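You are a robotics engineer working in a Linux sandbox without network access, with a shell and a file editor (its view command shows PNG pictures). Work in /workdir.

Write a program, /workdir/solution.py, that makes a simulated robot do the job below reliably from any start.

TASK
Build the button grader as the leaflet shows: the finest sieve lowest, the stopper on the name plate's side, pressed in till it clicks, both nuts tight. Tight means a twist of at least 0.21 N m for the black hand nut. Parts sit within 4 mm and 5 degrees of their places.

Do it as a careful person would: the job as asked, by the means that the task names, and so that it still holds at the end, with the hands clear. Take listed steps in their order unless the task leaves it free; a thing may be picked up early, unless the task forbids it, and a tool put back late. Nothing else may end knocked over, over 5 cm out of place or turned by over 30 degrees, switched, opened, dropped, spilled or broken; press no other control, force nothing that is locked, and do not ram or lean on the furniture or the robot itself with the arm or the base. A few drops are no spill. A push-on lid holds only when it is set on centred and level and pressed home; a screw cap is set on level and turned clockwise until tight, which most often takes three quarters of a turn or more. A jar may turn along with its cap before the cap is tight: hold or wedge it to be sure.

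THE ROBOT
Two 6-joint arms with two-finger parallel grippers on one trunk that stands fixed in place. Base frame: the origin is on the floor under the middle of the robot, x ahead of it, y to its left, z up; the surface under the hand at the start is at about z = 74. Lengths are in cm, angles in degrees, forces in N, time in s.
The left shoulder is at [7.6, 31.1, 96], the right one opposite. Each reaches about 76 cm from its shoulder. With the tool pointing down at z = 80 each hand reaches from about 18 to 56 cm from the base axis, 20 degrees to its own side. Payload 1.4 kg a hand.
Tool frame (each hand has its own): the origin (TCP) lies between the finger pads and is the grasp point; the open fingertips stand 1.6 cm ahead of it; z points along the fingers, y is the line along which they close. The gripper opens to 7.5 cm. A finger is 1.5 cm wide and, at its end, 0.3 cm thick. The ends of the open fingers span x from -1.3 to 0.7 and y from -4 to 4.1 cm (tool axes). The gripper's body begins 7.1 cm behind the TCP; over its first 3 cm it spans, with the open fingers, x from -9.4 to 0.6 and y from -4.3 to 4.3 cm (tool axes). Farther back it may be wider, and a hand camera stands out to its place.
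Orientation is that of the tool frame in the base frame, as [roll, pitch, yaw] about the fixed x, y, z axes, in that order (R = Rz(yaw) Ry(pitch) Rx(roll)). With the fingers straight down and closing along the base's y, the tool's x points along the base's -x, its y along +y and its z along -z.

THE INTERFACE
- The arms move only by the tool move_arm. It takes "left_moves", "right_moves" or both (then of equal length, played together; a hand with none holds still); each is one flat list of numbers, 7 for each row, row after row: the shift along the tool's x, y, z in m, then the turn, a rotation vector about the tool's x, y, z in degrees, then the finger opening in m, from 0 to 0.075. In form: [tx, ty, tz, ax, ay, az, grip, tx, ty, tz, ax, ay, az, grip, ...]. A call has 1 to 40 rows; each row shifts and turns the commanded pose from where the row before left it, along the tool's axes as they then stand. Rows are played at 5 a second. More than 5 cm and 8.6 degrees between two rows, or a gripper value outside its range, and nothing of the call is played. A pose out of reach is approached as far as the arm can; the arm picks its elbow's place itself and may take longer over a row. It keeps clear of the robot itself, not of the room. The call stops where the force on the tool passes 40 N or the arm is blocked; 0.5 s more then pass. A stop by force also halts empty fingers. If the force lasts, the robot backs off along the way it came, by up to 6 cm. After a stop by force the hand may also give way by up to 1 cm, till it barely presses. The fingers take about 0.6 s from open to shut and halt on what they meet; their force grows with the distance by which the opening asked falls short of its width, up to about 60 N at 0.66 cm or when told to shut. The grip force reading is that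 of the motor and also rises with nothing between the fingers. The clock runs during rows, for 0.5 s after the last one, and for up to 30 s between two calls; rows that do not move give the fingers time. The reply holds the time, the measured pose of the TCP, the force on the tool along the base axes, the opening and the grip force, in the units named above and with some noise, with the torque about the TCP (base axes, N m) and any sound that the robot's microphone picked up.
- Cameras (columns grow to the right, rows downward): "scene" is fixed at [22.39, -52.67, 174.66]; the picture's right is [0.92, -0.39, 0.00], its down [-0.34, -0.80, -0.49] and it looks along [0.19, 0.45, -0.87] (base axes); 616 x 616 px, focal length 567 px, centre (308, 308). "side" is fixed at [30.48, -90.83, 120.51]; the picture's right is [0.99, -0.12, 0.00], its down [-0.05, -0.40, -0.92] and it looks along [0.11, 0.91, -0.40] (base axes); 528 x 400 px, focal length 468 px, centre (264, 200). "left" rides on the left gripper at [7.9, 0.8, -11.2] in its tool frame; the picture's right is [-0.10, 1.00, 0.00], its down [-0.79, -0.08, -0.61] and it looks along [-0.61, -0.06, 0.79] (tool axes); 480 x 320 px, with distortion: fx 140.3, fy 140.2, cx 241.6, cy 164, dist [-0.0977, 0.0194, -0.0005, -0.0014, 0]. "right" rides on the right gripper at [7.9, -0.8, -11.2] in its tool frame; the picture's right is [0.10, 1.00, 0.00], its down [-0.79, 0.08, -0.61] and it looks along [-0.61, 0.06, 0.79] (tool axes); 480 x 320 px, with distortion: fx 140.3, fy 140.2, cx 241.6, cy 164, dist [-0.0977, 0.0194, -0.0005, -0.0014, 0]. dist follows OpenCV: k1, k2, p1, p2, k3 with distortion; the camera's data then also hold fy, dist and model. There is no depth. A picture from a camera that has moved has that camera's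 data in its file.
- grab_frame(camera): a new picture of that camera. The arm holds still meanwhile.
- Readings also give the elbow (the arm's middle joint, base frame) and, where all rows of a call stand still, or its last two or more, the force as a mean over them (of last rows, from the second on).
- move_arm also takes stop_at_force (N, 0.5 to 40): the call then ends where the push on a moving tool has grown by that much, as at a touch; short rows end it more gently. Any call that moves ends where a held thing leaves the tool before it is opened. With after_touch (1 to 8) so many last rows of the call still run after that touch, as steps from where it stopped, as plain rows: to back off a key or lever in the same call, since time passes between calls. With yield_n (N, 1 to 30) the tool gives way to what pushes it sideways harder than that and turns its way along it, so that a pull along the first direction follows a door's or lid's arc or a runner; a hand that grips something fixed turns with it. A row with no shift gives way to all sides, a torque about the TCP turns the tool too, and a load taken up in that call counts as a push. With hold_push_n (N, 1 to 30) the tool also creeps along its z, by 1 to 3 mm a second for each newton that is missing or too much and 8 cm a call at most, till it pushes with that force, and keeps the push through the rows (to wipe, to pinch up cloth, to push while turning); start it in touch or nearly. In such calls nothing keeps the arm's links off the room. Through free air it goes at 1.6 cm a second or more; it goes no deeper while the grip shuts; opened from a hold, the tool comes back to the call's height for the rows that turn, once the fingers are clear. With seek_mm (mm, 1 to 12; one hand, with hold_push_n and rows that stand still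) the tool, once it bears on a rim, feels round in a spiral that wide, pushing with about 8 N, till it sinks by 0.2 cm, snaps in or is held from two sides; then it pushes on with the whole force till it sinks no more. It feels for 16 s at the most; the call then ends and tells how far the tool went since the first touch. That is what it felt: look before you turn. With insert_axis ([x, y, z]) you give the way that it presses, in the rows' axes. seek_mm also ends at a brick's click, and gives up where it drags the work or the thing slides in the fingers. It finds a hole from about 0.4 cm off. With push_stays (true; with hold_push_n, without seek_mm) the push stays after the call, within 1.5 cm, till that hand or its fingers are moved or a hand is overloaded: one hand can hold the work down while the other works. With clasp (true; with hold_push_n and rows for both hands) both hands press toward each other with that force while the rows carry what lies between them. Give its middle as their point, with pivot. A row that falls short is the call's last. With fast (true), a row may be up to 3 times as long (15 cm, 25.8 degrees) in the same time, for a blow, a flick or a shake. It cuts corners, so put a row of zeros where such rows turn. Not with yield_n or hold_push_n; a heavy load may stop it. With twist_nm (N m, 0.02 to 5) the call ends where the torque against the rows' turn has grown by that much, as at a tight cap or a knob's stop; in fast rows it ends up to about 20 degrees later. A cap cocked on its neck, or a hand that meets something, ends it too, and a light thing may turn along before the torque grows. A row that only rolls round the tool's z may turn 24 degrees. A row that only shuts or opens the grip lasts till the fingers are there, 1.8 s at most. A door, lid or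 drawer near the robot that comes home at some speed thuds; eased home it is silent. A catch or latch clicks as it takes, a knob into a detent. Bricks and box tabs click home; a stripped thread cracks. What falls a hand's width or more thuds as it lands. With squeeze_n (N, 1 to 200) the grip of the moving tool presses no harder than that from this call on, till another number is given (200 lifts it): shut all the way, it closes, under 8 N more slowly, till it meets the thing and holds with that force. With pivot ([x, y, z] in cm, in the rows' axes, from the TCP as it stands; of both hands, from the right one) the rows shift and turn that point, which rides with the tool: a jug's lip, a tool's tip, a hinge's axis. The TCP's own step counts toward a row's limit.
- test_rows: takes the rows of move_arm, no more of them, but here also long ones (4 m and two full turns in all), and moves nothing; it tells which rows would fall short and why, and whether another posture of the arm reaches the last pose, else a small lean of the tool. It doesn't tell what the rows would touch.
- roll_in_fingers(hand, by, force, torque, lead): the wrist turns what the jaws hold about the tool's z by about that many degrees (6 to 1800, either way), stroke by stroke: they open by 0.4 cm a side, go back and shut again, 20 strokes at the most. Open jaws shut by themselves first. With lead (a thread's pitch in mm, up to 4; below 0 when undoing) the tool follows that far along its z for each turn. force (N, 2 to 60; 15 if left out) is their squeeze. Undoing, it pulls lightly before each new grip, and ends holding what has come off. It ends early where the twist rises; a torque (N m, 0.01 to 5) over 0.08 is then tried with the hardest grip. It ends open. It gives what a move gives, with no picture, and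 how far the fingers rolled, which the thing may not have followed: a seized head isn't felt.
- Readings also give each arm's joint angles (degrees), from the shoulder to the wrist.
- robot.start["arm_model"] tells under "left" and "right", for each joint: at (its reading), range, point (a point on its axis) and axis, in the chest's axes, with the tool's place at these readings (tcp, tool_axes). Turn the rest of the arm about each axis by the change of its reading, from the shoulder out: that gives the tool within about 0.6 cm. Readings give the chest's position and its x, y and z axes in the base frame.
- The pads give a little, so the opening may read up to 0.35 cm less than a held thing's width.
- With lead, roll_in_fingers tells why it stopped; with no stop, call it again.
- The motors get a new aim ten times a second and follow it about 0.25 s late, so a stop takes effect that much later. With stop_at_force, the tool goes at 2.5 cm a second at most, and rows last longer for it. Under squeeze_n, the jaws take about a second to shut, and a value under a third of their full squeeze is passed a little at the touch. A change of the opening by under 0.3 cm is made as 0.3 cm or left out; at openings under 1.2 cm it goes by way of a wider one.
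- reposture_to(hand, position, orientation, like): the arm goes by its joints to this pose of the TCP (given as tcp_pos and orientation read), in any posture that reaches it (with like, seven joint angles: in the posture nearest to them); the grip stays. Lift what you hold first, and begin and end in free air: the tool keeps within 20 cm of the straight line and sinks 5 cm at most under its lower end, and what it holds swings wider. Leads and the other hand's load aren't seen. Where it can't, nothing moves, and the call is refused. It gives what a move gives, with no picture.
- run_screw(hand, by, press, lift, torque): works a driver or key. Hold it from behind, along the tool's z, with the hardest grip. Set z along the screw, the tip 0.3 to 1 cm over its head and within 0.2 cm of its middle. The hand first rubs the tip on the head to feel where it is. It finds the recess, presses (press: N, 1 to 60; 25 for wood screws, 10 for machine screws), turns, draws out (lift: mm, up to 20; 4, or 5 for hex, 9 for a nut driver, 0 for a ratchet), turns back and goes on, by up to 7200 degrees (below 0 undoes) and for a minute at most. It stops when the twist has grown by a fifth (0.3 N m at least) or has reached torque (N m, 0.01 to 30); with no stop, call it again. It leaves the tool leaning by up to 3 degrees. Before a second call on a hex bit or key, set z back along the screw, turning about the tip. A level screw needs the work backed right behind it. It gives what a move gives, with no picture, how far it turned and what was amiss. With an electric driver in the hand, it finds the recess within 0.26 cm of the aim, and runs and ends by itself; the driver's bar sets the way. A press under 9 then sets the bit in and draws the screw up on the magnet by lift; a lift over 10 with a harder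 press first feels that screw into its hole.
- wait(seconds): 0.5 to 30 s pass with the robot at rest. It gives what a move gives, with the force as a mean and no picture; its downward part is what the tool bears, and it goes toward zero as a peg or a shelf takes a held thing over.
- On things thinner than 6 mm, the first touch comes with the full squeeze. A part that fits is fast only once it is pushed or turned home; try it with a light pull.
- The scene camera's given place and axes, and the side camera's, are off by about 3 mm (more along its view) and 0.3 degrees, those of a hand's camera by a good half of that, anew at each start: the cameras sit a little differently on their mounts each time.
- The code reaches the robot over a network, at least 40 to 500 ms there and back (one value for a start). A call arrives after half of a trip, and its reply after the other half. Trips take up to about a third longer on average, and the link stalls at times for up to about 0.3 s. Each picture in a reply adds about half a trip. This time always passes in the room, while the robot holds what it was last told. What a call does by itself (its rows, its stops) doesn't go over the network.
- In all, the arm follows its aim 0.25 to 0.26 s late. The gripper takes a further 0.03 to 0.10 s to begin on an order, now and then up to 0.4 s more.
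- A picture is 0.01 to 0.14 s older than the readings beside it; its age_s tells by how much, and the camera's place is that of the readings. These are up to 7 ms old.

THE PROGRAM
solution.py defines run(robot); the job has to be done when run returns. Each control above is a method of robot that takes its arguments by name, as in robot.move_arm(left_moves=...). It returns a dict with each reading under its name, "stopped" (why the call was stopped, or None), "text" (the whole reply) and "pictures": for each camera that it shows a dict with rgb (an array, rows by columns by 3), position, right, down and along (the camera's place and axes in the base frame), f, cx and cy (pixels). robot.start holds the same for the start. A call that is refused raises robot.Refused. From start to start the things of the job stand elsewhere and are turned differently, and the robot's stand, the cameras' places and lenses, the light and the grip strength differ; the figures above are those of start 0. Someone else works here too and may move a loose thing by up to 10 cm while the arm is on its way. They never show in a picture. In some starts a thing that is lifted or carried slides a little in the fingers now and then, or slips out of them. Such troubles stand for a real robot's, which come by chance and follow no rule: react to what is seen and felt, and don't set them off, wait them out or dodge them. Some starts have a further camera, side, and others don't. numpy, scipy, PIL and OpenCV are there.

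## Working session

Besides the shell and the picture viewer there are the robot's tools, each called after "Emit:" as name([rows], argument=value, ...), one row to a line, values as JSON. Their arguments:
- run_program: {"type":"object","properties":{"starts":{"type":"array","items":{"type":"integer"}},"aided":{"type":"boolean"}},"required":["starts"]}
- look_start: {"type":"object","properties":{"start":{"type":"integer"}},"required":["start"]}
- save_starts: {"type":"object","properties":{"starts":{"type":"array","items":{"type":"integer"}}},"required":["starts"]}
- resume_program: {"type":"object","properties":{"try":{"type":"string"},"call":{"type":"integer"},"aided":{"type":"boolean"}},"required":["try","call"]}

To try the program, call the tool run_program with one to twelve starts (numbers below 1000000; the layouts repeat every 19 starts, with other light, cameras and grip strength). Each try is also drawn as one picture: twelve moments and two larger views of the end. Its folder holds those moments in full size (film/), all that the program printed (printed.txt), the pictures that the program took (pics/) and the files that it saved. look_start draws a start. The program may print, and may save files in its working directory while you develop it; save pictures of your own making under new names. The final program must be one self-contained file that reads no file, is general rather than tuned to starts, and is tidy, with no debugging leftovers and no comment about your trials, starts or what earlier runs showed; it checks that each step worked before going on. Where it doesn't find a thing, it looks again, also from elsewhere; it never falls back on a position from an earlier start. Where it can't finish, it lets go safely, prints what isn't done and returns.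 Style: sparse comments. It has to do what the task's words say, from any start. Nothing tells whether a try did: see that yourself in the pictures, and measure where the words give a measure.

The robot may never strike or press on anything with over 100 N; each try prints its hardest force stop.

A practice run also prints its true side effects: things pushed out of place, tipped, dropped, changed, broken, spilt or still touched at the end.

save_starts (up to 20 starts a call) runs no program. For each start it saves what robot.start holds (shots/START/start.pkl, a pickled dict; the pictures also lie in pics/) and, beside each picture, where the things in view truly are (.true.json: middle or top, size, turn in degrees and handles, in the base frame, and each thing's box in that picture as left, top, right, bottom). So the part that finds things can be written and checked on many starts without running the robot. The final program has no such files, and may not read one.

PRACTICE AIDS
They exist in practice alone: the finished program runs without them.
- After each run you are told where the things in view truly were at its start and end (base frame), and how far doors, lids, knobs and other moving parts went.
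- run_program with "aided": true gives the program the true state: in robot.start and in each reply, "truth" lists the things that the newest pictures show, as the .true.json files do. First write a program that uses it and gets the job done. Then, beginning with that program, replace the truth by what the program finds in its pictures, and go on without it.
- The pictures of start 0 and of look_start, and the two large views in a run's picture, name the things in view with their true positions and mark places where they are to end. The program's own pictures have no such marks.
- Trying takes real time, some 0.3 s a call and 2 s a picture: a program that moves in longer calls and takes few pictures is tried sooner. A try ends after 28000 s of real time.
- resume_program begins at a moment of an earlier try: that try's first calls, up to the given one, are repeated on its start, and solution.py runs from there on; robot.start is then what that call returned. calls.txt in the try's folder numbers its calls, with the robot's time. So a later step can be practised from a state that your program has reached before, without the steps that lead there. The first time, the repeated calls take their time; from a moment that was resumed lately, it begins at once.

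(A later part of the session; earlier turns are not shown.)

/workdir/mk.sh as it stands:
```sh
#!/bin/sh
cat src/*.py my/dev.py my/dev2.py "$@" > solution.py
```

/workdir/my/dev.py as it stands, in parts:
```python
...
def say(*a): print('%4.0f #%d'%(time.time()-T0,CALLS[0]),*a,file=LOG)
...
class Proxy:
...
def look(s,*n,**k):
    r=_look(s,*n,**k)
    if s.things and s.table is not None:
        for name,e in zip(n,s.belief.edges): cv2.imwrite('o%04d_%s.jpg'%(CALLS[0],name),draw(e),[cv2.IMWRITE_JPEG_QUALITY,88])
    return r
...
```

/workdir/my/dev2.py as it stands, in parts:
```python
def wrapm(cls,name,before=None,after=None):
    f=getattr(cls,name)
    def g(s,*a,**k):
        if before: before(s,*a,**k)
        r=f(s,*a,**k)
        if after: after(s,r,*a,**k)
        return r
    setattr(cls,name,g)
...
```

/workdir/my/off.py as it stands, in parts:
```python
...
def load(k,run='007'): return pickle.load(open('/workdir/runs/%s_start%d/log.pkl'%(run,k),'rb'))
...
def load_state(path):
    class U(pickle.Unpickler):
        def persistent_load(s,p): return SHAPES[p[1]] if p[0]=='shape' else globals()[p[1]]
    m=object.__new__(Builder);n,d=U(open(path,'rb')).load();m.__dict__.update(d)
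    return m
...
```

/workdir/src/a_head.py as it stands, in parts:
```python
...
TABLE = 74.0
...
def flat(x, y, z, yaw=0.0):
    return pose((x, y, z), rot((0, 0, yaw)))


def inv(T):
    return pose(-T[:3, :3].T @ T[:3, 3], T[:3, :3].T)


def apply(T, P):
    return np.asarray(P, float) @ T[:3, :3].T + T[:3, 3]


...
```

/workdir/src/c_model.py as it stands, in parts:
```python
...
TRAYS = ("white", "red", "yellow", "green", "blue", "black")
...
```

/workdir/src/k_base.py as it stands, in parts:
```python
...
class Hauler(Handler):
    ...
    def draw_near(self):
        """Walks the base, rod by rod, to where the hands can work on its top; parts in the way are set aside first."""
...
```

View /tmp/a.png

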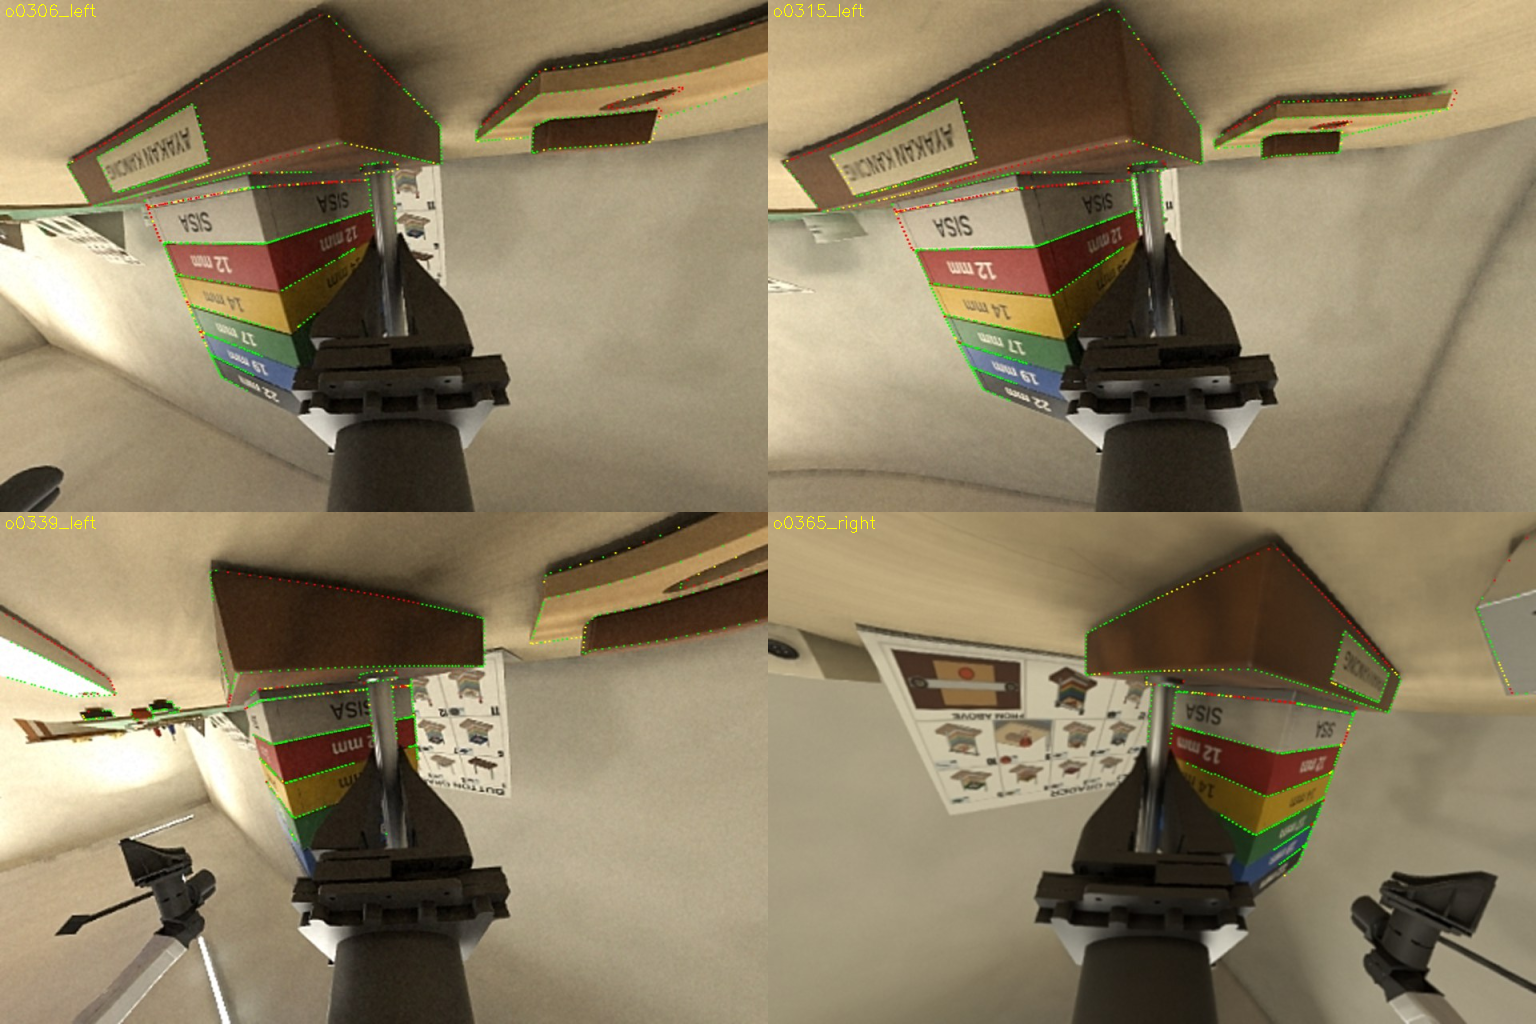

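```bash
cd /workdir && cat > my/r2.py <<'EOF'
def a_look(s,r,*n,**k):
    if 'scene' in n:
        t={x['name'].split()[0]:x for x in s.robot.truth if 'box' not in x['name']};b=t['grader'];W=flat(*b['centre'][:2],TABLE,b['yaw'])
        say('stack',b['centre'],b['yaw'],b.get('tilt'),*[apply(inv(W),t[k]['centre'])[:2] for k in TRAYS if k in t],*[a.lag for a in s.arms.values() if a.grip==0])
wrapm(World,'look',None,a_look)
def run(robot):
    m=load_state(Builder,Proxy(robot),'/workdir/runs/015_start16/step6.pkl')
    try: m.world.look('scene');m.draw_near()
    except Exception: say(traceback.format_exc());print(traceback.format_exc()[-300:])
EOF
./mk.sh my/r2.py; grep -v STATE runs/015_start7/log.txt | cut -c1-170 | sed 's/  */ /g' | head -36;  grep -v STATE runs/015_start11/log.txt | cut -c1-170 | sed 's/  */ /g' | head -12
python3 - <<'EOF'
import numpy as np
K=np.vstack([np.load('/workdir/runs/015_start%d/kp.npy'%k) for k in(16,7)])
for j in range(6):
    A=np.c_[K[:,j],np.ones(len(K))];c=np.linalg.lstsq(A,K[:,6+j],rcond=None)[0];print(j,np.degrees(c[0]).round(1),c[1].round(2),(A@c-K[:,6+j]).std().round(3),K[:,j].std().round(2))
EOF
```

```text
 67 #30 == white
 70 #30 detour white 8.9
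 70 #30 pick white [74.7 45.2 17.8] left 10.9 (45, 1, -3)
 77 #32 sight white [312. 239.] rel [-40.53 17.2 -0.16 -0.06 -0.2 23.25] TRUE [-40.47 17.44 0. ] -67.0 0 
 79 #34 sight white [284. 188.] rel [-40.55 17.23 -0.16 -0.04 -0.22 23.33] TRUE [-40.47 17.44 0. ] -67.0 0 
 82 #41 width 0.75
 83 #42 sight white [236. 140.] rel [-40.46 17.32 -0.16 -0.04 -0.27 23.03] TRUE [-40.35 17.15 0. ] -67.0 0 
 85 #44 sight white [234. 120.] rel [-40.08 15.79 1.47 -3.75 -0.63 22.78] TRUE [-40.03 15.77 1.5 ] -67.0 4 hand [ 0.14 0.01 -0.15 -0.73 -0.48 -0.42]
 85 #44 enter
 102 #47 sight white [227. 173.] rel [-0. -0.5 4.41 -1.86 0.14 -1.2 ] TRUE [-0.05 -0.61 4.4 ] -90.0 2 hand [ 0.1 0.01 -0.16 -0.76 -0.65 -1.23]
 107 #53 sight white [227. 172.] rel [ 0.05 -0.03 4.2 -0.12 -0.1 -0.43] TRUE [-0.08 -0.21 4.2 ] -89.0 1 hand [ 0.11 0. -0.16 -0.83 -0.67 -1.48]
 109 #55 sight white [189. 166.] rel [ 0.09 0.21 3.63 0.35 -0.19 -0.4 ] TRUE [0. 0. 3.7] -89.0 1 hand [ 0.13 0.01 -0.16 -0.85 -0.68 -1.65]
 114 #62 sight white [227. 172.] rel [-0.07 -0.14 4.08 -0.4 0.01 0.1 ] TRUE [-0.17 -0.32 4.1 ] -88.0 1 hand [ 0.13 0.01 -0.16 -0.87 -0.7 -1.77]
 119 #68 sight white [227. 171.] rel [ 0.14 -0.05 4.29 0.02 -0.33 -0.39] TRUE [ 0.02 -0.2 4.3 ] -89.0 1 hand [ 0.13 0.01 -0.17 -0.86 -0.7 -1.83]
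 123 #74 sight white [229. 174.] rel [ 0.08 -0.12 4.21 -0.21 -0.05 -0.31] TRUE [-0.07 -0.31 4.3 ] -89.0 1 hand [ 0.14 0.01 -0.17 -0.87 -0.71 -1.88]
 126 #76 sight white [212. 173.] rel [ 0.13 0.24 3.74 0.61 -0.73 0.03] TRUE [0. 0. 3.8] -88.0 1 hand [ 0.16 0.03 -0.15 -0.96 -0.89 -1.96]
 131 #83 sight white [225. 171.] rel [ 0.17 -0.17 4.09 -0.26 -0.14 -0.21] TRUE [ 0.03 -0.4 4.1 ] -88.0 1 hand [ 0.16 0.02 -0.16 -0.97 -0.91 -1.97]
 134 #86 sight white [227. 171.] rel [ 0.16 0.01 4.37 0.03 -0.05 -0.22] TRUE [ 0.02 -0.2 4.4 ] -88.0 1 hand [ 0.15 0.02 -0.16 -0.99 -0.93 -2.04]
 136 #88 sight white [220. 176.] rel [ 0.14 0.2 3.76 0.58 -0.44 -0.05] TRUE [0. 0. 3.8] -88.0 1 hand [ 0.18 0.02 -0.14 -1.12 -1.19 -2.14]
 141 #95 sight white [228. 172.] rel [-0.09 0.03 4.25 -0.06 -0.09 -0.15] TRUE [-0.28 -0.23 4.3 ] -88.0 1 hand [ 0.18 0.01 -0.16 -1.17 -1.14 -2.2 ]
 144 #97 sight white [196. 167.] rel [-0.04 0.25 3.69 0.54 0.04 -0.02] TRUE [-0.2 -0.02 3.7 ] -88.0 1 hand [ 0.19 0.02 -0.16 -1.2 -1.12 -2.28]
 148 #102 sight white [226. 172.] rel [-0.04 0.03 4.12 -0.21 0.14 -0.02] TRUE [-0.18 -0.22 4.2 ] -88.0 1 hand [ 0.19 0.02 -0.16 -1.2 -1.14 -2.28]
 150 #104 sight white [212. 171.] rel [ 0.02 0.24 3.69 0.38 -0.05 0.08] TRUE [-0.2 -0.02 3.8 ] -88.0 1 hand [ 0.2 0.03 -0.17 -1.25 -1.15 -2.34]
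 154 #109 sight white [226. 169.] rel [-0.03 -0.15 4.17 -0.06 0.09 0.08] TRUE [-0.17 -0.32 4.2 ] -88.0 1 hand [ 0.2 0.02 -0.17 -1.24 -1.13 -2.35]
 157 #111 sight white [225. 180.] rel [ 0.12 0.13 3.83 0.7 -0.55 0.14] TRUE [-0.09 -0.11 3.9 ] -88.0 1 hand [ 0.21 0.02 -0.17 -1.32 -1.24 -2.35]
 163 #118 sight white [227. 171.] rel [ 0.08 -0.03 4.03 -0.38 0.3 0.14] TRUE [-0.08 -0.21 4.1 ] -88.0 1 hand [ 0.2 0.03 -0.18 -1.32 -1.16 -2.29]
 167 #124 sight white [218. 161.] rel [ 0.33 0.14 4.38 0.01 -0.14 -0.18] TRUE [ 0.21 -0.08 4.4 ] -88.0 1 hand [ 0.2 0.04 -0.18 -1.3 -1.03 -2.2 ]
 171 #128 sight white [228. 171.] rel [ 0.09 0.15 4.3 -0.05 0.26 -0.09] TRUE [-0.09 -0.11 4.4 ] -88.0 1 hand [ 0.18 0.04 -0.19 -1.32 -1.02 -2.23]
 173 #130 sight white [190. 161.] rel [ 0.07 0.5 3.69 0.99 -0.01 0.41] TRUE [-0.12 0.19 3.7 ] -87.0 2 hand [ 0.2 0.05 -0.19 -1.29 -0.94 -2.28]
 176 #133 sight white [227. 166.] rel [ 0.08 -0.23 4.31 0.23 -0.21 -0.3 ] TRUE [-0.06 -0.51 4.4 ] -88.0 1 hand [ 0.19 0.04 -0.19 -1.25 -0.94 -2.23]
 179 #136 sight white [228. 169.] rel [-0.24 -0.08 4.34 -0.01 0.06 -0. ] TRUE [-0.37 -0.33 4.4 ] -88.0 1 hand [ 0.18 0.04 -0.19 -1.28 -0.95 -2.21]
 181 #138 sight white [223. 179.] rel [-0.11 0.35 3.77 0.88 -0.31 0.17] TRUE [-0.31 0.07 3.8 ] -88.0 2 hand [ 0.19 0.05 -0.19 -1.28 -0.93 -2.24]
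 185 #142 sight white [228. 172.] rel [-0.21 0.11 4.28 0.04 0.16 -0.06] TRUE [-0.39 -0.13 4.3 ] -88.0 1 hand [ 0.18 0.05 -0.2 -1.28 -0.91 -2.22]
 187 #144 sight white [222. 172.] rel [-0.09 0.45 3.74 0.78 -0.29 0.15] TRUE [-0.22 0.18 3.8 ] -88.0 1 hand [ 0.19 0.05 -0.2 -1.29 -0.89 -2.23]
 191 #148 sight white [228. 170.] rel [ 0.07 -0.05 4.2 -0.2 -0. 0.06] TRUE [-0.07 -0.31 4.3 ] -88.0 1 hand [ 0.18 0.05 -0.2 -1.31 -0.89 -2.21]
 194 #152 sight white [218. 159.] rel [ 0.32 -0.17 4.24 -0.1 -0.14 -0. ] TRUE [ 0.13 -0.39 4.3 ] -88.0 1 hand [ 0.18 0.05 -0.21 -1.32 -0.85 -2.09]
 70 #30 == white
 70 #30 pick white [63.2 46.9 22.3] left 2.8 (30, 1, -1.5)
 77 #32 sight white [334. 249.] rel [ -9.5 -38.33 0.25 -0.06 -0.04 23.02] TRUE [ -9.33 -38.37 0. ] 113.0 0 
 79 #36 sight white [320. 215.] rel [ -9.47 -38.34 0.26 -0.05 -0.04 23.02] TRUE [ -9.33 -38.37 0. ] 113.0 0 
 82 #43 width 0.74
 83 #44 sight white [274. 196.] rel [ -9.41 -38.36 0.27 -0. -0.02 23.63] TRUE [ -9.33 -38.27 0. ] 113.0 0 
 85 #46 sight white [273. 164.] rel [ -8.9 -38.12 3.09 -0.09 -1.5 23.04] TRUE [ -8.84 -38.16 2.8 ] 113.0 2 hand [ 0.32 -0.13 -0.28 -0.33 -0.37 0.85]
 85 #46 enter
 88 #47 STOPPED stopped in row 11 (left hand): the held thing left the tool; the commanded pose is now the measured one
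 88 #47 TEXT stopped in row 11 (left hand): the held thing left the tool; the commanded pose is now the measured one
 88 #47 Traceback (most recent call last):
 File "solution.py", line 1701, in run
0 -53.2 -0.01 0.314 0.41
1 -15.0 0.31 0.926 0.78
2 -69.3 -0.16 0.938 0.73
3 8.9 0.16 0.896 0.68
4 -8.6 -0.0 0.146 0.67
5 -6.1 -0.0 0.108 0.39
```

Emit:
resume_program(try="015_start16", call=296, aided=true)

```text
start 16: the program ran to its end; ended at 609 s after 79 calls; force stops 0; side effects: none; picture: runs/016_start16/film.png
truly, at the start (base frame, cm): grader base middle [48.7, 4.8, 86.4], turned -88.0 degrees; white catch pan middle [59.8, 45.6, 75.5], turned 23.0 degrees; red sieve middle [53.1, -16.7, 75.5], turned -169.0 degrees; yellow sieve middle [34.2, 28.2, 75.5], turned -137.0 degrees; green sieve middle [52.8, -37.8, 75.5], turned -32.0 degrees; blue sieve middle [32.4, 49.5, 75.5], turned -20.0 degrees; black sieve middle [37.4, -16.1, 75.5], turned -96.0 degrees; wooden lid middle [53.3, 26.1, 75.5], turned -101.0 degrees; cross bar middle [32.0, 5.1, 74.6], turned 94.0 degrees; rubber buffer middle [40.7, -48.6, 74.5], turned -178.0 degrees; rubber buffer middle [25.4, -13.3, 74.5], turned 52.0 degrees; orange stopper middle [34.8, -38.2, 75.1], turned 153.0 degrees; black hand nut middle [37.5, -26.0, 74.8], turned -111.0 degrees; black hand nut middle [30.1, -30.4, 74.8], turned 27.0 degrees
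truly, at the end (base frame, cm): grader base middle [44.3, 0.9, 86.4], turned -92.0 degrees; white catch pan middle [44.4, 0.9, 78.8], turned -92.0 degrees; red sieve middle [44.4, 1.0, 81.3], turned -92.0 degrees; yellow sieve middle [44.4, 1.0, 83.8], turned 178.0 degrees; green sieve middle [44.4, 1.1, 86.3], turned 88.0 degrees; blue sieve middle [44.5, 1.2, 88.8], turned 178.0 degrees; black sieve middle [44.5, 1.2, 91.3], turned -92.0 degrees; wooden lid middle [53.3, 26.1, 75.5], turned -101.0 degrees; cross bar middle [32.0, 5.1, 74.6], turned 94.0 degrees; rubber buffer middle [40.7, -48.6, 74.5], turned -178.0 degrees; rubber buffer middle [25.4, -13.3, 74.5], turned 52.0 degrees; orange stopper middle [34.8, -38.2, 75.1], turned 153.0 degrees; black hand nut middle [37.5, -26.0, 74.8], turned -111.0 degrees; black hand nut middle [30.1, -30.4, 74.8], turned 27.0 degrees; leaflet middle [74.2, -6.3, 87.3], turned -93.0 degrees
```

```bash
cd /workdir && grep -E "stack|pull" runs/016_start16/log.txt | cut -c1-220 | sed 's/  */ /g'
```

```text
 193 #297 stack [48.7, 4.8, 86.4] -88.0 0 [ 0.1 -0. ] [ 0.1 -0. ] [ 0.1 -0. ] [-0. -0.1] [ 0.1 -0.1] [ 34.53 -19.82]
 195 #297 pulls [[-1.0, -3.0, -2.0], [1.0, -7.0, -4.0]] [ 48.91 5.16 -87.75] [ 43.45 -0.37 -97.86] [11.57 2.55]
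 207 #307 stack [48.3, 4.9, 86.4] -86.0 0 [ 0.1 -0.01] [0.11 0.09] [ 0.1 -0.01] [ 0. -0.] [ 0. -0.] [ 33.94 -20.62] [-0.64 -1.22 1.06 -0.12 0.08 -0.87]
 213 #310 stack [47.8, 5.0, 86.4] -83.0 0 [ 0.1 -0.01] [0.11 0.09] [ 0.1 -0.01] [0. 0.] [0.01 0.1 ] [ 32.98 -21.88] [-1.13 -0.99 0.74 -0.39 -0.98 -0.71]
 221 #313 stack [47.4, 5.0, 86.4] -81.0 0 [ 0.1 -0.02] [0.02 0.1 ] [-0. 0.] [-0. 0.] [-0.1 0.02] [ 32.26 -22.62] [-1.43 -0.98 0.62 -0.36 -2.18 -0.37]
 228 #316 stack [46.9, 5.0, 86.4] -78.0 0 [0.12 0.08] [0.02 0.1 ] [0.02 0.1 ] [-0.1 0.02] [-0.17 0.14] [ 31.13 -23.79] [-1.71 -0.74 0.63 -0.12 -3.27 0.08]
 234 #322 stack [46.9, 5.0, 86.4] -78.0 0 [ 0.1 -0.02] [0.02 0.1 ] [0. 0.] [-0.1 0.02] [-0.17 0.14] [ 31.13 -23.79]
 234 #322 pulled True wanted [ 47.11 3.34 -77.32] got [ 47.1 5.4 -77.7]
 236 #322 pulls [[-1.0, -2.0, -3.0], [1.0, -7.0, -4.0]] [ 47.14 5.41 -77.75] [ 42.83 -0.98 -91.25] [8.75 2.52]
 246 #333 stack [46.9, 5.0, 86.4] -78.0 0 [0.12 0.08] [0.02 0.1 ] [0. 0.] [-0.1 0.02] [-0.17 0.14] [ 31.13 -23.79] [-0.64 -0.91 0.84 0.53 -0.52 -0.35]
 251 #336 stack [46.9, 5.0, 86.4] -78.0 0 [ 0.1 -0.02] [0.02 0.1 ] [0. 0.] [-0.1 0.02] [-0.17 0.14] [ 31.13 -23.79] [-1.64 -0.86 0.88 0.72 -2.31 0.37]
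 258 #339 stack [46.8, 5.0, 86.4] -78.0 0 [0.02 0.1 ] [-0.08 0.12] [0. 0.] [-0.1 0.02] [-0.17 0.14] [ 31.15 -23.7 ] [-2.27 -0.68 0.91 0.26 -4.31 1.1 ]
 265 #342 stack [46.7, 5.0, 86.4] -77.0 0 [0.02 0.1 ] [0.02 0.1 ] [0.02 0.1 ] [-0.1 0.02] [-0.19 0.04] [ 30.76 -24.14] [-3.42 0.51 0.73 0.89 -5.59 1.07]
 271 #348 stack [46.7, 5.0, 86.4] -77.0 0 [0.02 0.1 ] [-0.07 0.12] [0.02 0.1 ] [-0.1 0.02] [-0.17 0.14] [ 30.76 -24.14]
 271 #348 pulled True wanted [ 46.39 2.29 -69.65] got [ 47. 5.4 -77.1]
 272 #348 pulls [[1.0, -4.0, -7.0], [-1.0, -3.0, -2.0]] [ 46.98 5.44 -77.12] [ 43.34 -3.11 -80.8 ] [8.46 2.33]
 286 #360 stack [46.2, 4.5, 86.4] -80.0 0 [0.12 0.08] [0.03 0.2 ] [0.02 0.1 ] [-0.08 0.12] [-0.08 0.12] [ 31.57 -21.92] [-0.14 -1.2 1.3 -0.42 -2.04 0.86]
 294 #363 stack [45.6, 3.4, 86.4] -85.0 0 [ 0.1 -0.01] [0.01 0.1 ] [0. 0.] [-0.1 0.01] [-0.19 0.12] [ 32.32 -18.39] [-1.09 -1.09 1.12 -0.49 -3.2 1.07]
 301 #366 stack [44.9, 2.3, 86.4] -89.0 0 [0. 0.1] [0. 0.2] [0. 0.1] [-0.1 0.1] [-0.2 0.2] [ 32.44 -15.37] [-1.56 -1.12 1.07 -0.35 -4.57 1.33]
 309 #369 stack [44.3, 1.0, 86.4] -92.0 0 [-0. 0.1] [-0.01 0.2 ] [-0. 0.1] [-0.1 0.1] [-0.21 0.19] [ 31.88 -13.1 ] [-2.06 -0.76 1.05 -0.86 -5.29 1.67]
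 314 #375 stack [44.3, 0.9, 86.4] -92.0 0 [-0. 0.1] [-0.1 0.1] [-0.1 0.1] [-0.2 0.09] [-0.31 0.19] [ 31.78 -13.1 ]
 314 #375 pulled True wanted [ 45.18 -1.19 -90.94] got [ 44.6 1.4 -92.4]
 316 #375 pulls [] [ 44.58 1.4 -92.45] [ 44.58 1.4 -92.45] [3.91 3.91]
```

```bash
cd /workdir && ls && wc -l src/*.py my/*.py && cat src/a_head.py src/b_kin.py src/c_model.py
```

```text
__pycache__
mk.sh
my
pics
runs
shots
solution.py
src
start0
   100 src/a_head.py
    55 src/b_kin.py
   164 src/c_model.py
   233 src/d_vision.py
    44 src/e_find.py
   123 src/f_arm.py
   126 src/g_world.py
   168 src/h_plan.py
    95 src/i_moves.py
   209 src/j_parts.py
   150 src/k_base.py
   136 src/l_job.py
    58 my/dev.py
    37 my/dev2.py
    25 my/e1.py
    17 my/e2.py
    40 my/e3.py
    29 my/e4.py
    25 my/e5.py
    25 my/kin.py
    20 my/kin0.py
    56 my/lib0.py
    18 my/mont.py
    32 my/off.py
     5 my/r1.py
     9 my/r2.py
    16 my/show.py
     9 my/t1.py
    31 my/t2.py
    62 my/t3.py
    22 my/t4.py
    17 my/t5.py
    32 my/t6.py
    16 my/t7.py
    17 my/t8.py
    14 my/t9.py
     9 my/tab.py
    17 my/u1.py
     6 my/u2.py
    18 my/u3.py
    27 my/u4.py
     9 my/u5.py
    12 my/u6.py
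    20 my/u7.py
    10 my/u8.py
    14 my/u9.py
    17 my/v1.py
   185 my/vis0.py
     8 my/w1.py
    41 my/x1.py
    14 my/x2.py
    14 my/x3.py
    14 my/x4.py
    21 my/x5.py
    21 my/x6.py
    16 my/x7.py
    31 my/xb.py
  2759 total
"""Builds the button grader: pan, five sieves, lid, stopper, cross bar, buffers and nuts."""
import collections
import copy
import functools
import itertools

import cv2
import numpy as np
from scipy import fft
from scipy.sparse.csgraph import dijkstra
from scipy.spatial import ConvexHull
from scipy.spatial.transform import Rotation

TABLE = 74.0
UP = np.array([0.0, 0.0, 1.0])
HANDS = ("left", "right")


class Trouble(Exception):
    """A step did not work out."""


# ---------------------------------------------------------------- poses (cm, degrees)

def rot(vector):
    return cv2.Rodrigues(np.radians(np.asarray(vector, float)))[0]


def rotvec(R):
    return Rotation.from_matrix(R).as_rotvec(degrees=True)


def pose(p=(0, 0, 0), R=None):
    T = np.eye(4)
    T[:3, 3] = p
    if R is not None:
        T[:3, :3] = R
    return T


def flat(x, y, z, yaw=0.0):
    return pose((x, y, z), rot((0, 0, yaw)))


def inv(T):
    return pose(-T[:3, :3].T @ T[:3, 3], T[:3, :3].T)


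def apply(T, P):
    return np.asarray(P, float) @ T[:3, :3].T + T[:3, 3]


def twist(x):
    return pose(x[:3], rot(x[3:]))


def untwist(T):
    return np.r_[T[:3, 3], rotvec(T[:3, :3])]


def shifted(T, d):
    return pose(d) @ T


def raised(T, height):
    return shifted(T, (0, 0, height))


def yaw_of(T):
    return np.degrees(np.arctan2(T[1, 0], T[0, 0]))


def lean_of(T):
    return np.degrees(np.arccos(np.clip(T[2, 2], -1, 1)))


def wrap(angle, period=360.0):
    return (angle + period / 2) % period - period / 2


def norm(v):
    return np.linalg.norm(v, axis=-1)


def unit(v):
    return v / np.maximum(norm(v), 1e-9)[..., None]


def tool_poses(c):
    """From x, y, z, heading, tilt and side lean: fingers down, the camera behind them, tips swung forward by tilt."""
    c = np.asarray(c, float)
    T = np.zeros(c.shape[:-1] + (4, 4)) + np.eye(4)
    R = Rotation.from_euler("ZYX", (c[..., 3:] * (1, -1, 1)).reshape(-1, 3), degrees=True).as_matrix()
    T[..., :3, :3], T[..., :3, 3] = R.reshape(c.shape[:-1] + (3, 3)) * (-1, 1, -1), c[..., :3]
    return T


def coordinates(T):
    angles = Rotation.from_matrix(T[..., :3, :3].reshape(-1, 3, 3) * (-1, 1, -1)).as_euler("ZYX", degrees=True)
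    return np.concatenate([T[..., :3, 3], angles.reshape(T.shape[:-2] + (3,)) * (1, -1, 1)], -1)


# ---------------------------------------------------------------- arm geometry

LINKS = ((0, 0, 0), (2, 0, 0), (0, 0, 26.4), (24.5, 0, 6), (7.4, 0, 0), (0, 0, 0))
AXES = (2, 1, 1, 1, 2, 0)
FLANGE = pose((16.63, 0, -4.4), np.array([[0, 0, 1.0], [0, 1, 0], [-1, 0, 0]]))
LOWEST = np.array([-100, -60, 30, -86, -80, -116.0])
HIGHEST = np.array([100, 105, 165, 86, 80, 116.0])
MASSES = ((1, (0, 0, 13), 1.2), (2, (12, 0, 5), 1.0), (3, (4, 0, 2), 0.45), (4, (2, 0, 0), 0.4), (5, (8, 0, -0.5), 0.7))


def link_frames(q):
    """Frames of the six links and the tool, from the shoulder, for any array of joint angles."""
    a = np.radians(q - np.array([0, 0, 90, 0, 0, 0]))
    T, frames = np.eye(4), []
    for j, (offset, axis) in enumerate(zip(LINKS, AXES)):
        M = np.zeros(a.shape[:-1] + (4, 4)) + pose(offset)
        u, v = (axis + 1) % 3, (axis + 2) % 3
        M[..., u, u] = M[..., v, v] = np.cos(a[..., j])
        M[..., v, u] = np.sin(a[..., j])
        M[..., u, v] = -M[..., v, u]
        T = T @ M
        frames.append(T)
    return frames + [T @ FLANGE]


def joint_angles(T):
    """Inverse of link_frames; a pose out of reach gives a straight elbow."""
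    F = T @ inv(FLANGE)
    w = F[..., :3, 3]
    turn = np.arctan2(w[..., 1], w[..., 0])
    c, s = np.cos(turn)[..., None], np.sin(turn)[..., None]
    out, across, up = c * F[..., 0, :3] + s * F[..., 1, :3], c * F[..., 1, :3] - s * F[..., 0, :3], F[..., 2, :3]
    pitch = np.arctan2(-up[..., 0], out[..., 0])
    r = norm(w[..., :2]) - 2 - 7.4 * np.cos(pitch)
    h = w[..., 2] + 7.4 * np.sin(pitch)
    upper, fore = 26.4, np.hypot(24.5, 6)
    bend = np.arccos(np.clip((r * r + h * h - upper ** 2 - fore ** 2) / (2 * upper * fore), -1, 1))
    shoulder = np.arctan2(r, h) - np.arctan2(fore * np.sin(bend), upper + fore * np.cos(bend))
    elbow = bend + np.arctan2(6, 24.5)
    return np.degrees(np.stack([turn, shoulder, elbow, pitch + np.pi / 2 - shoulder - elbow,
                                np.arcsin(np.clip(across[..., 0], -1, 1)),
                                np.arctan2(-across[..., 2], across[..., 1])], -1))


def gravity_torques(q):
    frames = link_frames(q)
    torque = np.zeros(q.shape)
    for link, centre, mass in MASSES:
        P = frames[link][..., :3, :] @ np.r_[centre, 1]
        for j in range(1, min(link, 4) + 1):
            lever, axis = P - frames[j][..., :3, 3], frames[j][..., :3, AXES[j]]
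            torque[..., j] += 0.0981 * mass * (lever[..., 0] * axis[..., 1] - lever[..., 1] * axis[..., 0])
    return torque


# ---------------------------------------------------------------- shapes of the things

# Lightness, redness and blueness against the table's: of a top face, then of a side face.
PAINTS = dict(
    table=(0, 0, 0, 0, 0, 0), white=(0.18, -0.08, 0.25, -0.26, -0.05, 0.17),
    red=(-0.52, 0.72, -0.32, -1.05, 0.9, -0.5), yellow=(-0.13, 0.09, -0.85, -0.92, 0.17, -1.4),
    green=(-0.51, -0.55, 0.09, -1.05, -0.66, 0.03), blue=(-0.46, -0.36, 1.05, -1.06, -0.47, 1.25),
    black=(-0.85, -0.06, 0.24, -1.4, -0.04, 0.17), mesh=(-0.3, -0.07, 0.23, -0.6, -0.04, 0.1),
    floor=(-0.4, -0.1, 0.29, -0.6, -0.05, 0.15), walnut=(-0.7, 0.25, -0.24, -1.12, 0.26, -0.38),
    pine=(-0.17, 0.12, -0.29, -0.5, 0.13, -0.33), handle=(-0.63, 0.3, -0.4, -1.2, 0.34, -0.6),
    frame=(-0.25, -0.06, 0.27, -0.7, 0.03, 0.1), rod=(-0.3, -0.05, 0.17, -0.48, 0.04, -0.02),
    bar=(0.1, -0.1, 0.32, -0.29, -0.02, 0.08), hole=(-0.7, -0.03, 0.1, -0.7, -0.03, 0.1),
    rubber=(-0.25, -0.09, 0.29, -0.68, -0.03, 0.1), orange=(-0.39, 0.64, -0.7, -0.97, 0.7, -0.95),
    brass=(-0.3, 0.08, -0.55, -0.7, 0.15, -0.8), plate=(-0.3, 0.02, -0.03, -0.3, 0.02, -0.03),
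    nut=(-0.85, -0.02, 0.05, -1.3, -0.02, 0.08), robot=(-1.0, -0.05, 0.2, -1.2, -0.05, 0.2))
PAINT = {name: k for k, name in enumerate(PAINTS)}
TOP_TONE, SIDE_TONE = np.split(np.array(list(PAINTS.values())), 2, 1)
SHINY = np.isin(list(PAINTS), ("mesh", "frame", "rod", "bar", "hole", "brass", "plate"))
TONE_SPREAD = np.c_[0.27 + 0.15 * SHINY, (0.05, 0.07) + 0.25 * np.abs(TOP_TONE[:, 1:]) + (0.03, 0.1) * np.abs(TOP_TONE[:, :1])]

TRAYS = ("white", "red", "yellow", "green", "blue", "black")
KIT = dict(dict.fromkeys(TRAYS[1:] + ("base", "white", "lid", "bar", "stopper"), 1), nut=2, buffer=2)
ROD_X, ROD_SHOULDER, ROD_TOP = 9.2, 21.5, 24.7
PITCH, DECK, HOLE_Y = 2.5, 3.2, -3.3


def box(x, y, heights, paint, at=(0, 0)):
    return np.array([[-x, -y], [x, -y], [x, y], [-x, y]], float) + at, heights, paint


def disc(r, heights, paint, at=(0, 0)):
    a = np.arange(24) * np.pi / 12
    return np.c_[np.cos(a), np.sin(a)] * r * 1.005 + at, heights, paint


def walls(heights, paint):
    return [box(5.69, 0.4, heights, paint, (0, s * 5.29)) for s in (1, -1)] + \
           [box(0.4, 5.69, heights, paint, (s * 5.29, 0)) for s in (1, -1)]


class Shape:
    """Convex solids for casting rays, and points along their edges."""

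    def __init__(self, prisms=(), hulls=()):
        self.solids, corners, edges = [], [], []
        for outline, (low, high), paint in prisms:
            following = np.roll(outline, -1, 0)
            along = unit(following - outline)
            normal = np.c_[along[:, 1], -along[:, 0], 0 * along[:, 0]]
            offsets = np.r_[(normal[:, :2] * outline).sum(1), high, -low]
            self.solids.append((np.vstack([normal, UP, -UP]), offsets, PAINT[paint]))
            for j, (a, b) in enumerate(zip(outline, following)):
                corners += [(*a, low), (*a, high)]
                edges.append((np.r_[a, high], np.r_[b, high], normal[j], UP))
                if high - low > 0.05:
                    edges.append((np.r_[a, low], np.r_[b, low], normal[j], -UP))
                    edges.append((np.r_[a, low], np.r_[a, high], normal[j], normal[j - 1]))
        for points in hulls:
            planes = np.unique(ConvexHull(points).equations.round(4), axis=0)
            self.solids.append((planes[:, :3], -planes[:, 3], PAINT["robot"]))
            corners += list(points)
        rows = []
        for a, b, one, other in edges:
            count = int(np.ceil(norm(b - a) / 0.3))
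            rows += [np.r_[a + (b - a) * (j + 0.5) / count, (b - a) / count, one, other] for j in range(count)]
        self.points, self.steps, self.face_a, self.face_b = np.split(np.reshape(rows, (-1, 12)), 4, 1)
        self.rank = np.arange(len(rows)) * 0.618034 % 1
        self.low, self.high = np.min(corners, 0), np.max(corners, 0)
        self.middle = (self.low + self.high) / 2
        self.radius = norm(corners - self.middle).max()


def make_shapes():
    rods = [disc(r, heights, paint, (s * ROD_X, 0)) for s in (1, -1) for r, heights, paint in (
        (1.03, (DECK, 3.67), "frame"), (0.68, (DECK, ROD_SHOULDER), "rod"), (0.38, (ROD_SHOULDER, ROD_TOP), "rod"))]
    parts = {kind: walls((0.5, 3.0), kind) + [box(4.89, 4.89, (0, 0.85), "floor" if kind == "white" else "mesh")]
             for kind in TRAYS}
    parts.update(
        base=[box(11.47, 6.97, (0.35, DECK), "walnut"), box(5.55, 0.01, (0.76, 2.77), "plate", (0, -6.98))]
        + walls((DECK, 3.8), "frame") + rods,
        lid=[box(5.7, 5.7, (0.5, 1.35), "pine"), box(2.95, 1.04, (1.35, 3.0), "handle"),
             disc(1.1, (1.35, 1.36), "hole", (0, HOLE_Y))],
        bar=[box(10.79, 1.09, (0, 1.2), "bar")] + [disc(0.45, (1.2, 1.21), "hole", (s * ROD_X, 0)) for s in (1, -1)],
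        buffer=[disc(1.08, (0, 1.0), "rubber"), disc(0.45, (1.0, 1.01), "hole")],
        nut=[disc(1.46, (0.6, 1.6), "nut"), disc(0.78, (1.6, 1.61), "brass"), disc(0.38, (1.6, 1.62), "nut")],
        stopper=[disc(1.48, (0.8, 2.1), "orange"), disc(0.97, (0, 0.8), "orange")])
    return {kind: Shape(prisms) for kind, prisms in parts.items()}


SHAPES = make_shapes()

# Upright blocks that stand for the things as obstacles: x, half length, half width, rounding, bottom, top.
BLOCKS = dict({kind: [(0, 5.7, 5.7, 0, 0, 3.0)] for kind in TRAYS},
              base=[(0, 11.5, 7, 0, 0, 3.8)] + [(s * ROD_X, 0, 0, r, 0, top) for s in (1, -1)
                                                for r, top in ((0.7, ROD_SHOULDER), (0.4, ROD_TOP))],
              lid=[(0, 5.7, 5.7, 0, 0, 1.4), (0, 3, 1.05, 0, 0, 3.1)], bar=[(0, 10.8, 1.1, 0, 0, 1.2)],
              handle=[(0, 3, 1.05, 0, 0, 3.1)],
              buffer=[(0, 0, 0, 1.1, 0, 1.0)], nut=[(0, 0, 0, 1.5, 0, 1.6)], stopper=[(0, 0, 0, 1.5, 0, 2.2)])


@functools.lru_cache(None)
def gripper_shape(width):
    finger = ((0.8, -0.1, 1.7), (-1.4, -0.1, 1.7), (0.8, 0.4, 1.7), (-1.4, 0.4, 1.7), (0.9, -0.1, -7), (0.9, 2.4, -7),
              (0.9, 2.2, -5.2), (-9.4, -0.1, -5), (-9.4, 1.5, -5), (-9.4, -0.1, -7), (-9.4, 2, -7))
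    return Shape(hulls=[[(x, s * (width / 2 + y), z) for x, y, z in finger] for s in (1, -1)] + [
        list(itertools.product((0.9, -9.4), (-4.6, 4.6), (-6.2, -10))),
        list(itertools.product((-1.2, -7.6), (-3.2, 3.2), (-10, -25)))])


class Body:
    """A frame that hangs on another one, or on the room."""
    size = 6

    def __init__(self, T=None, parent=None, kind=None, shape=None):
        self.T = np.eye(4) if T is None else T
        self.parent, self.kind, self.shape = parent, kind, SHAPES.get(kind, shape)

    @property
    def W(self):
        return self.T if self.parent is None else self.parent.W @ self.T

    def chain(self):
        return [self] + (self.parent.chain() if self.parent else [])

    def motion(self):
        """Velocity at the room's origin and spin (radians) for a unit of each unknown."""
        W = self.W
        axes, spins = W[:3, :3].T, np.radians(W[:3, :3].T)
        return np.block([[axes, 0 * axes], [np.cross(W[:3, 3], spins), spins]]).T

    def nudge(self, x):
        self.T = self.T @ twist(x)


class Linkage(Body):
    """The joints of an arm: they stand off their readings and sag under weight."""
    size = 12

    def __init__(self, shoulder):
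        super().__init__(parent=shoulder)
        self.error, self.q = np.r_[np.zeros(6), 0, 0.045, 0.048, 0.2, 0.93, 0], None

    def true_angles(self, q):
        return q + self.error[:6] + self.error[6:] * gravity_torques(q)

    def read_angles(self, true):
        return true - self.error[:6] - self.error[6:] * gravity_torques(true - self.error[:6])

    def set(self, q):
        self.q = q
        self.frames = link_frames(self.true_angles(q))
        self.T = self.frames[-1]

    def motion(self):
        frames = self.parent.W @ np.array(self.frames[:6])
        spins = np.radians(frames[np.arange(6), :3, AXES])
        joints = np.c_[np.cross(frames[:, :3, 3], spins), spins].T
        return np.c_[joints, joints * gravity_torques(self.q)]

    def nudge(self, x):
        self.error = self.error + x
        self.set(self.q)
```

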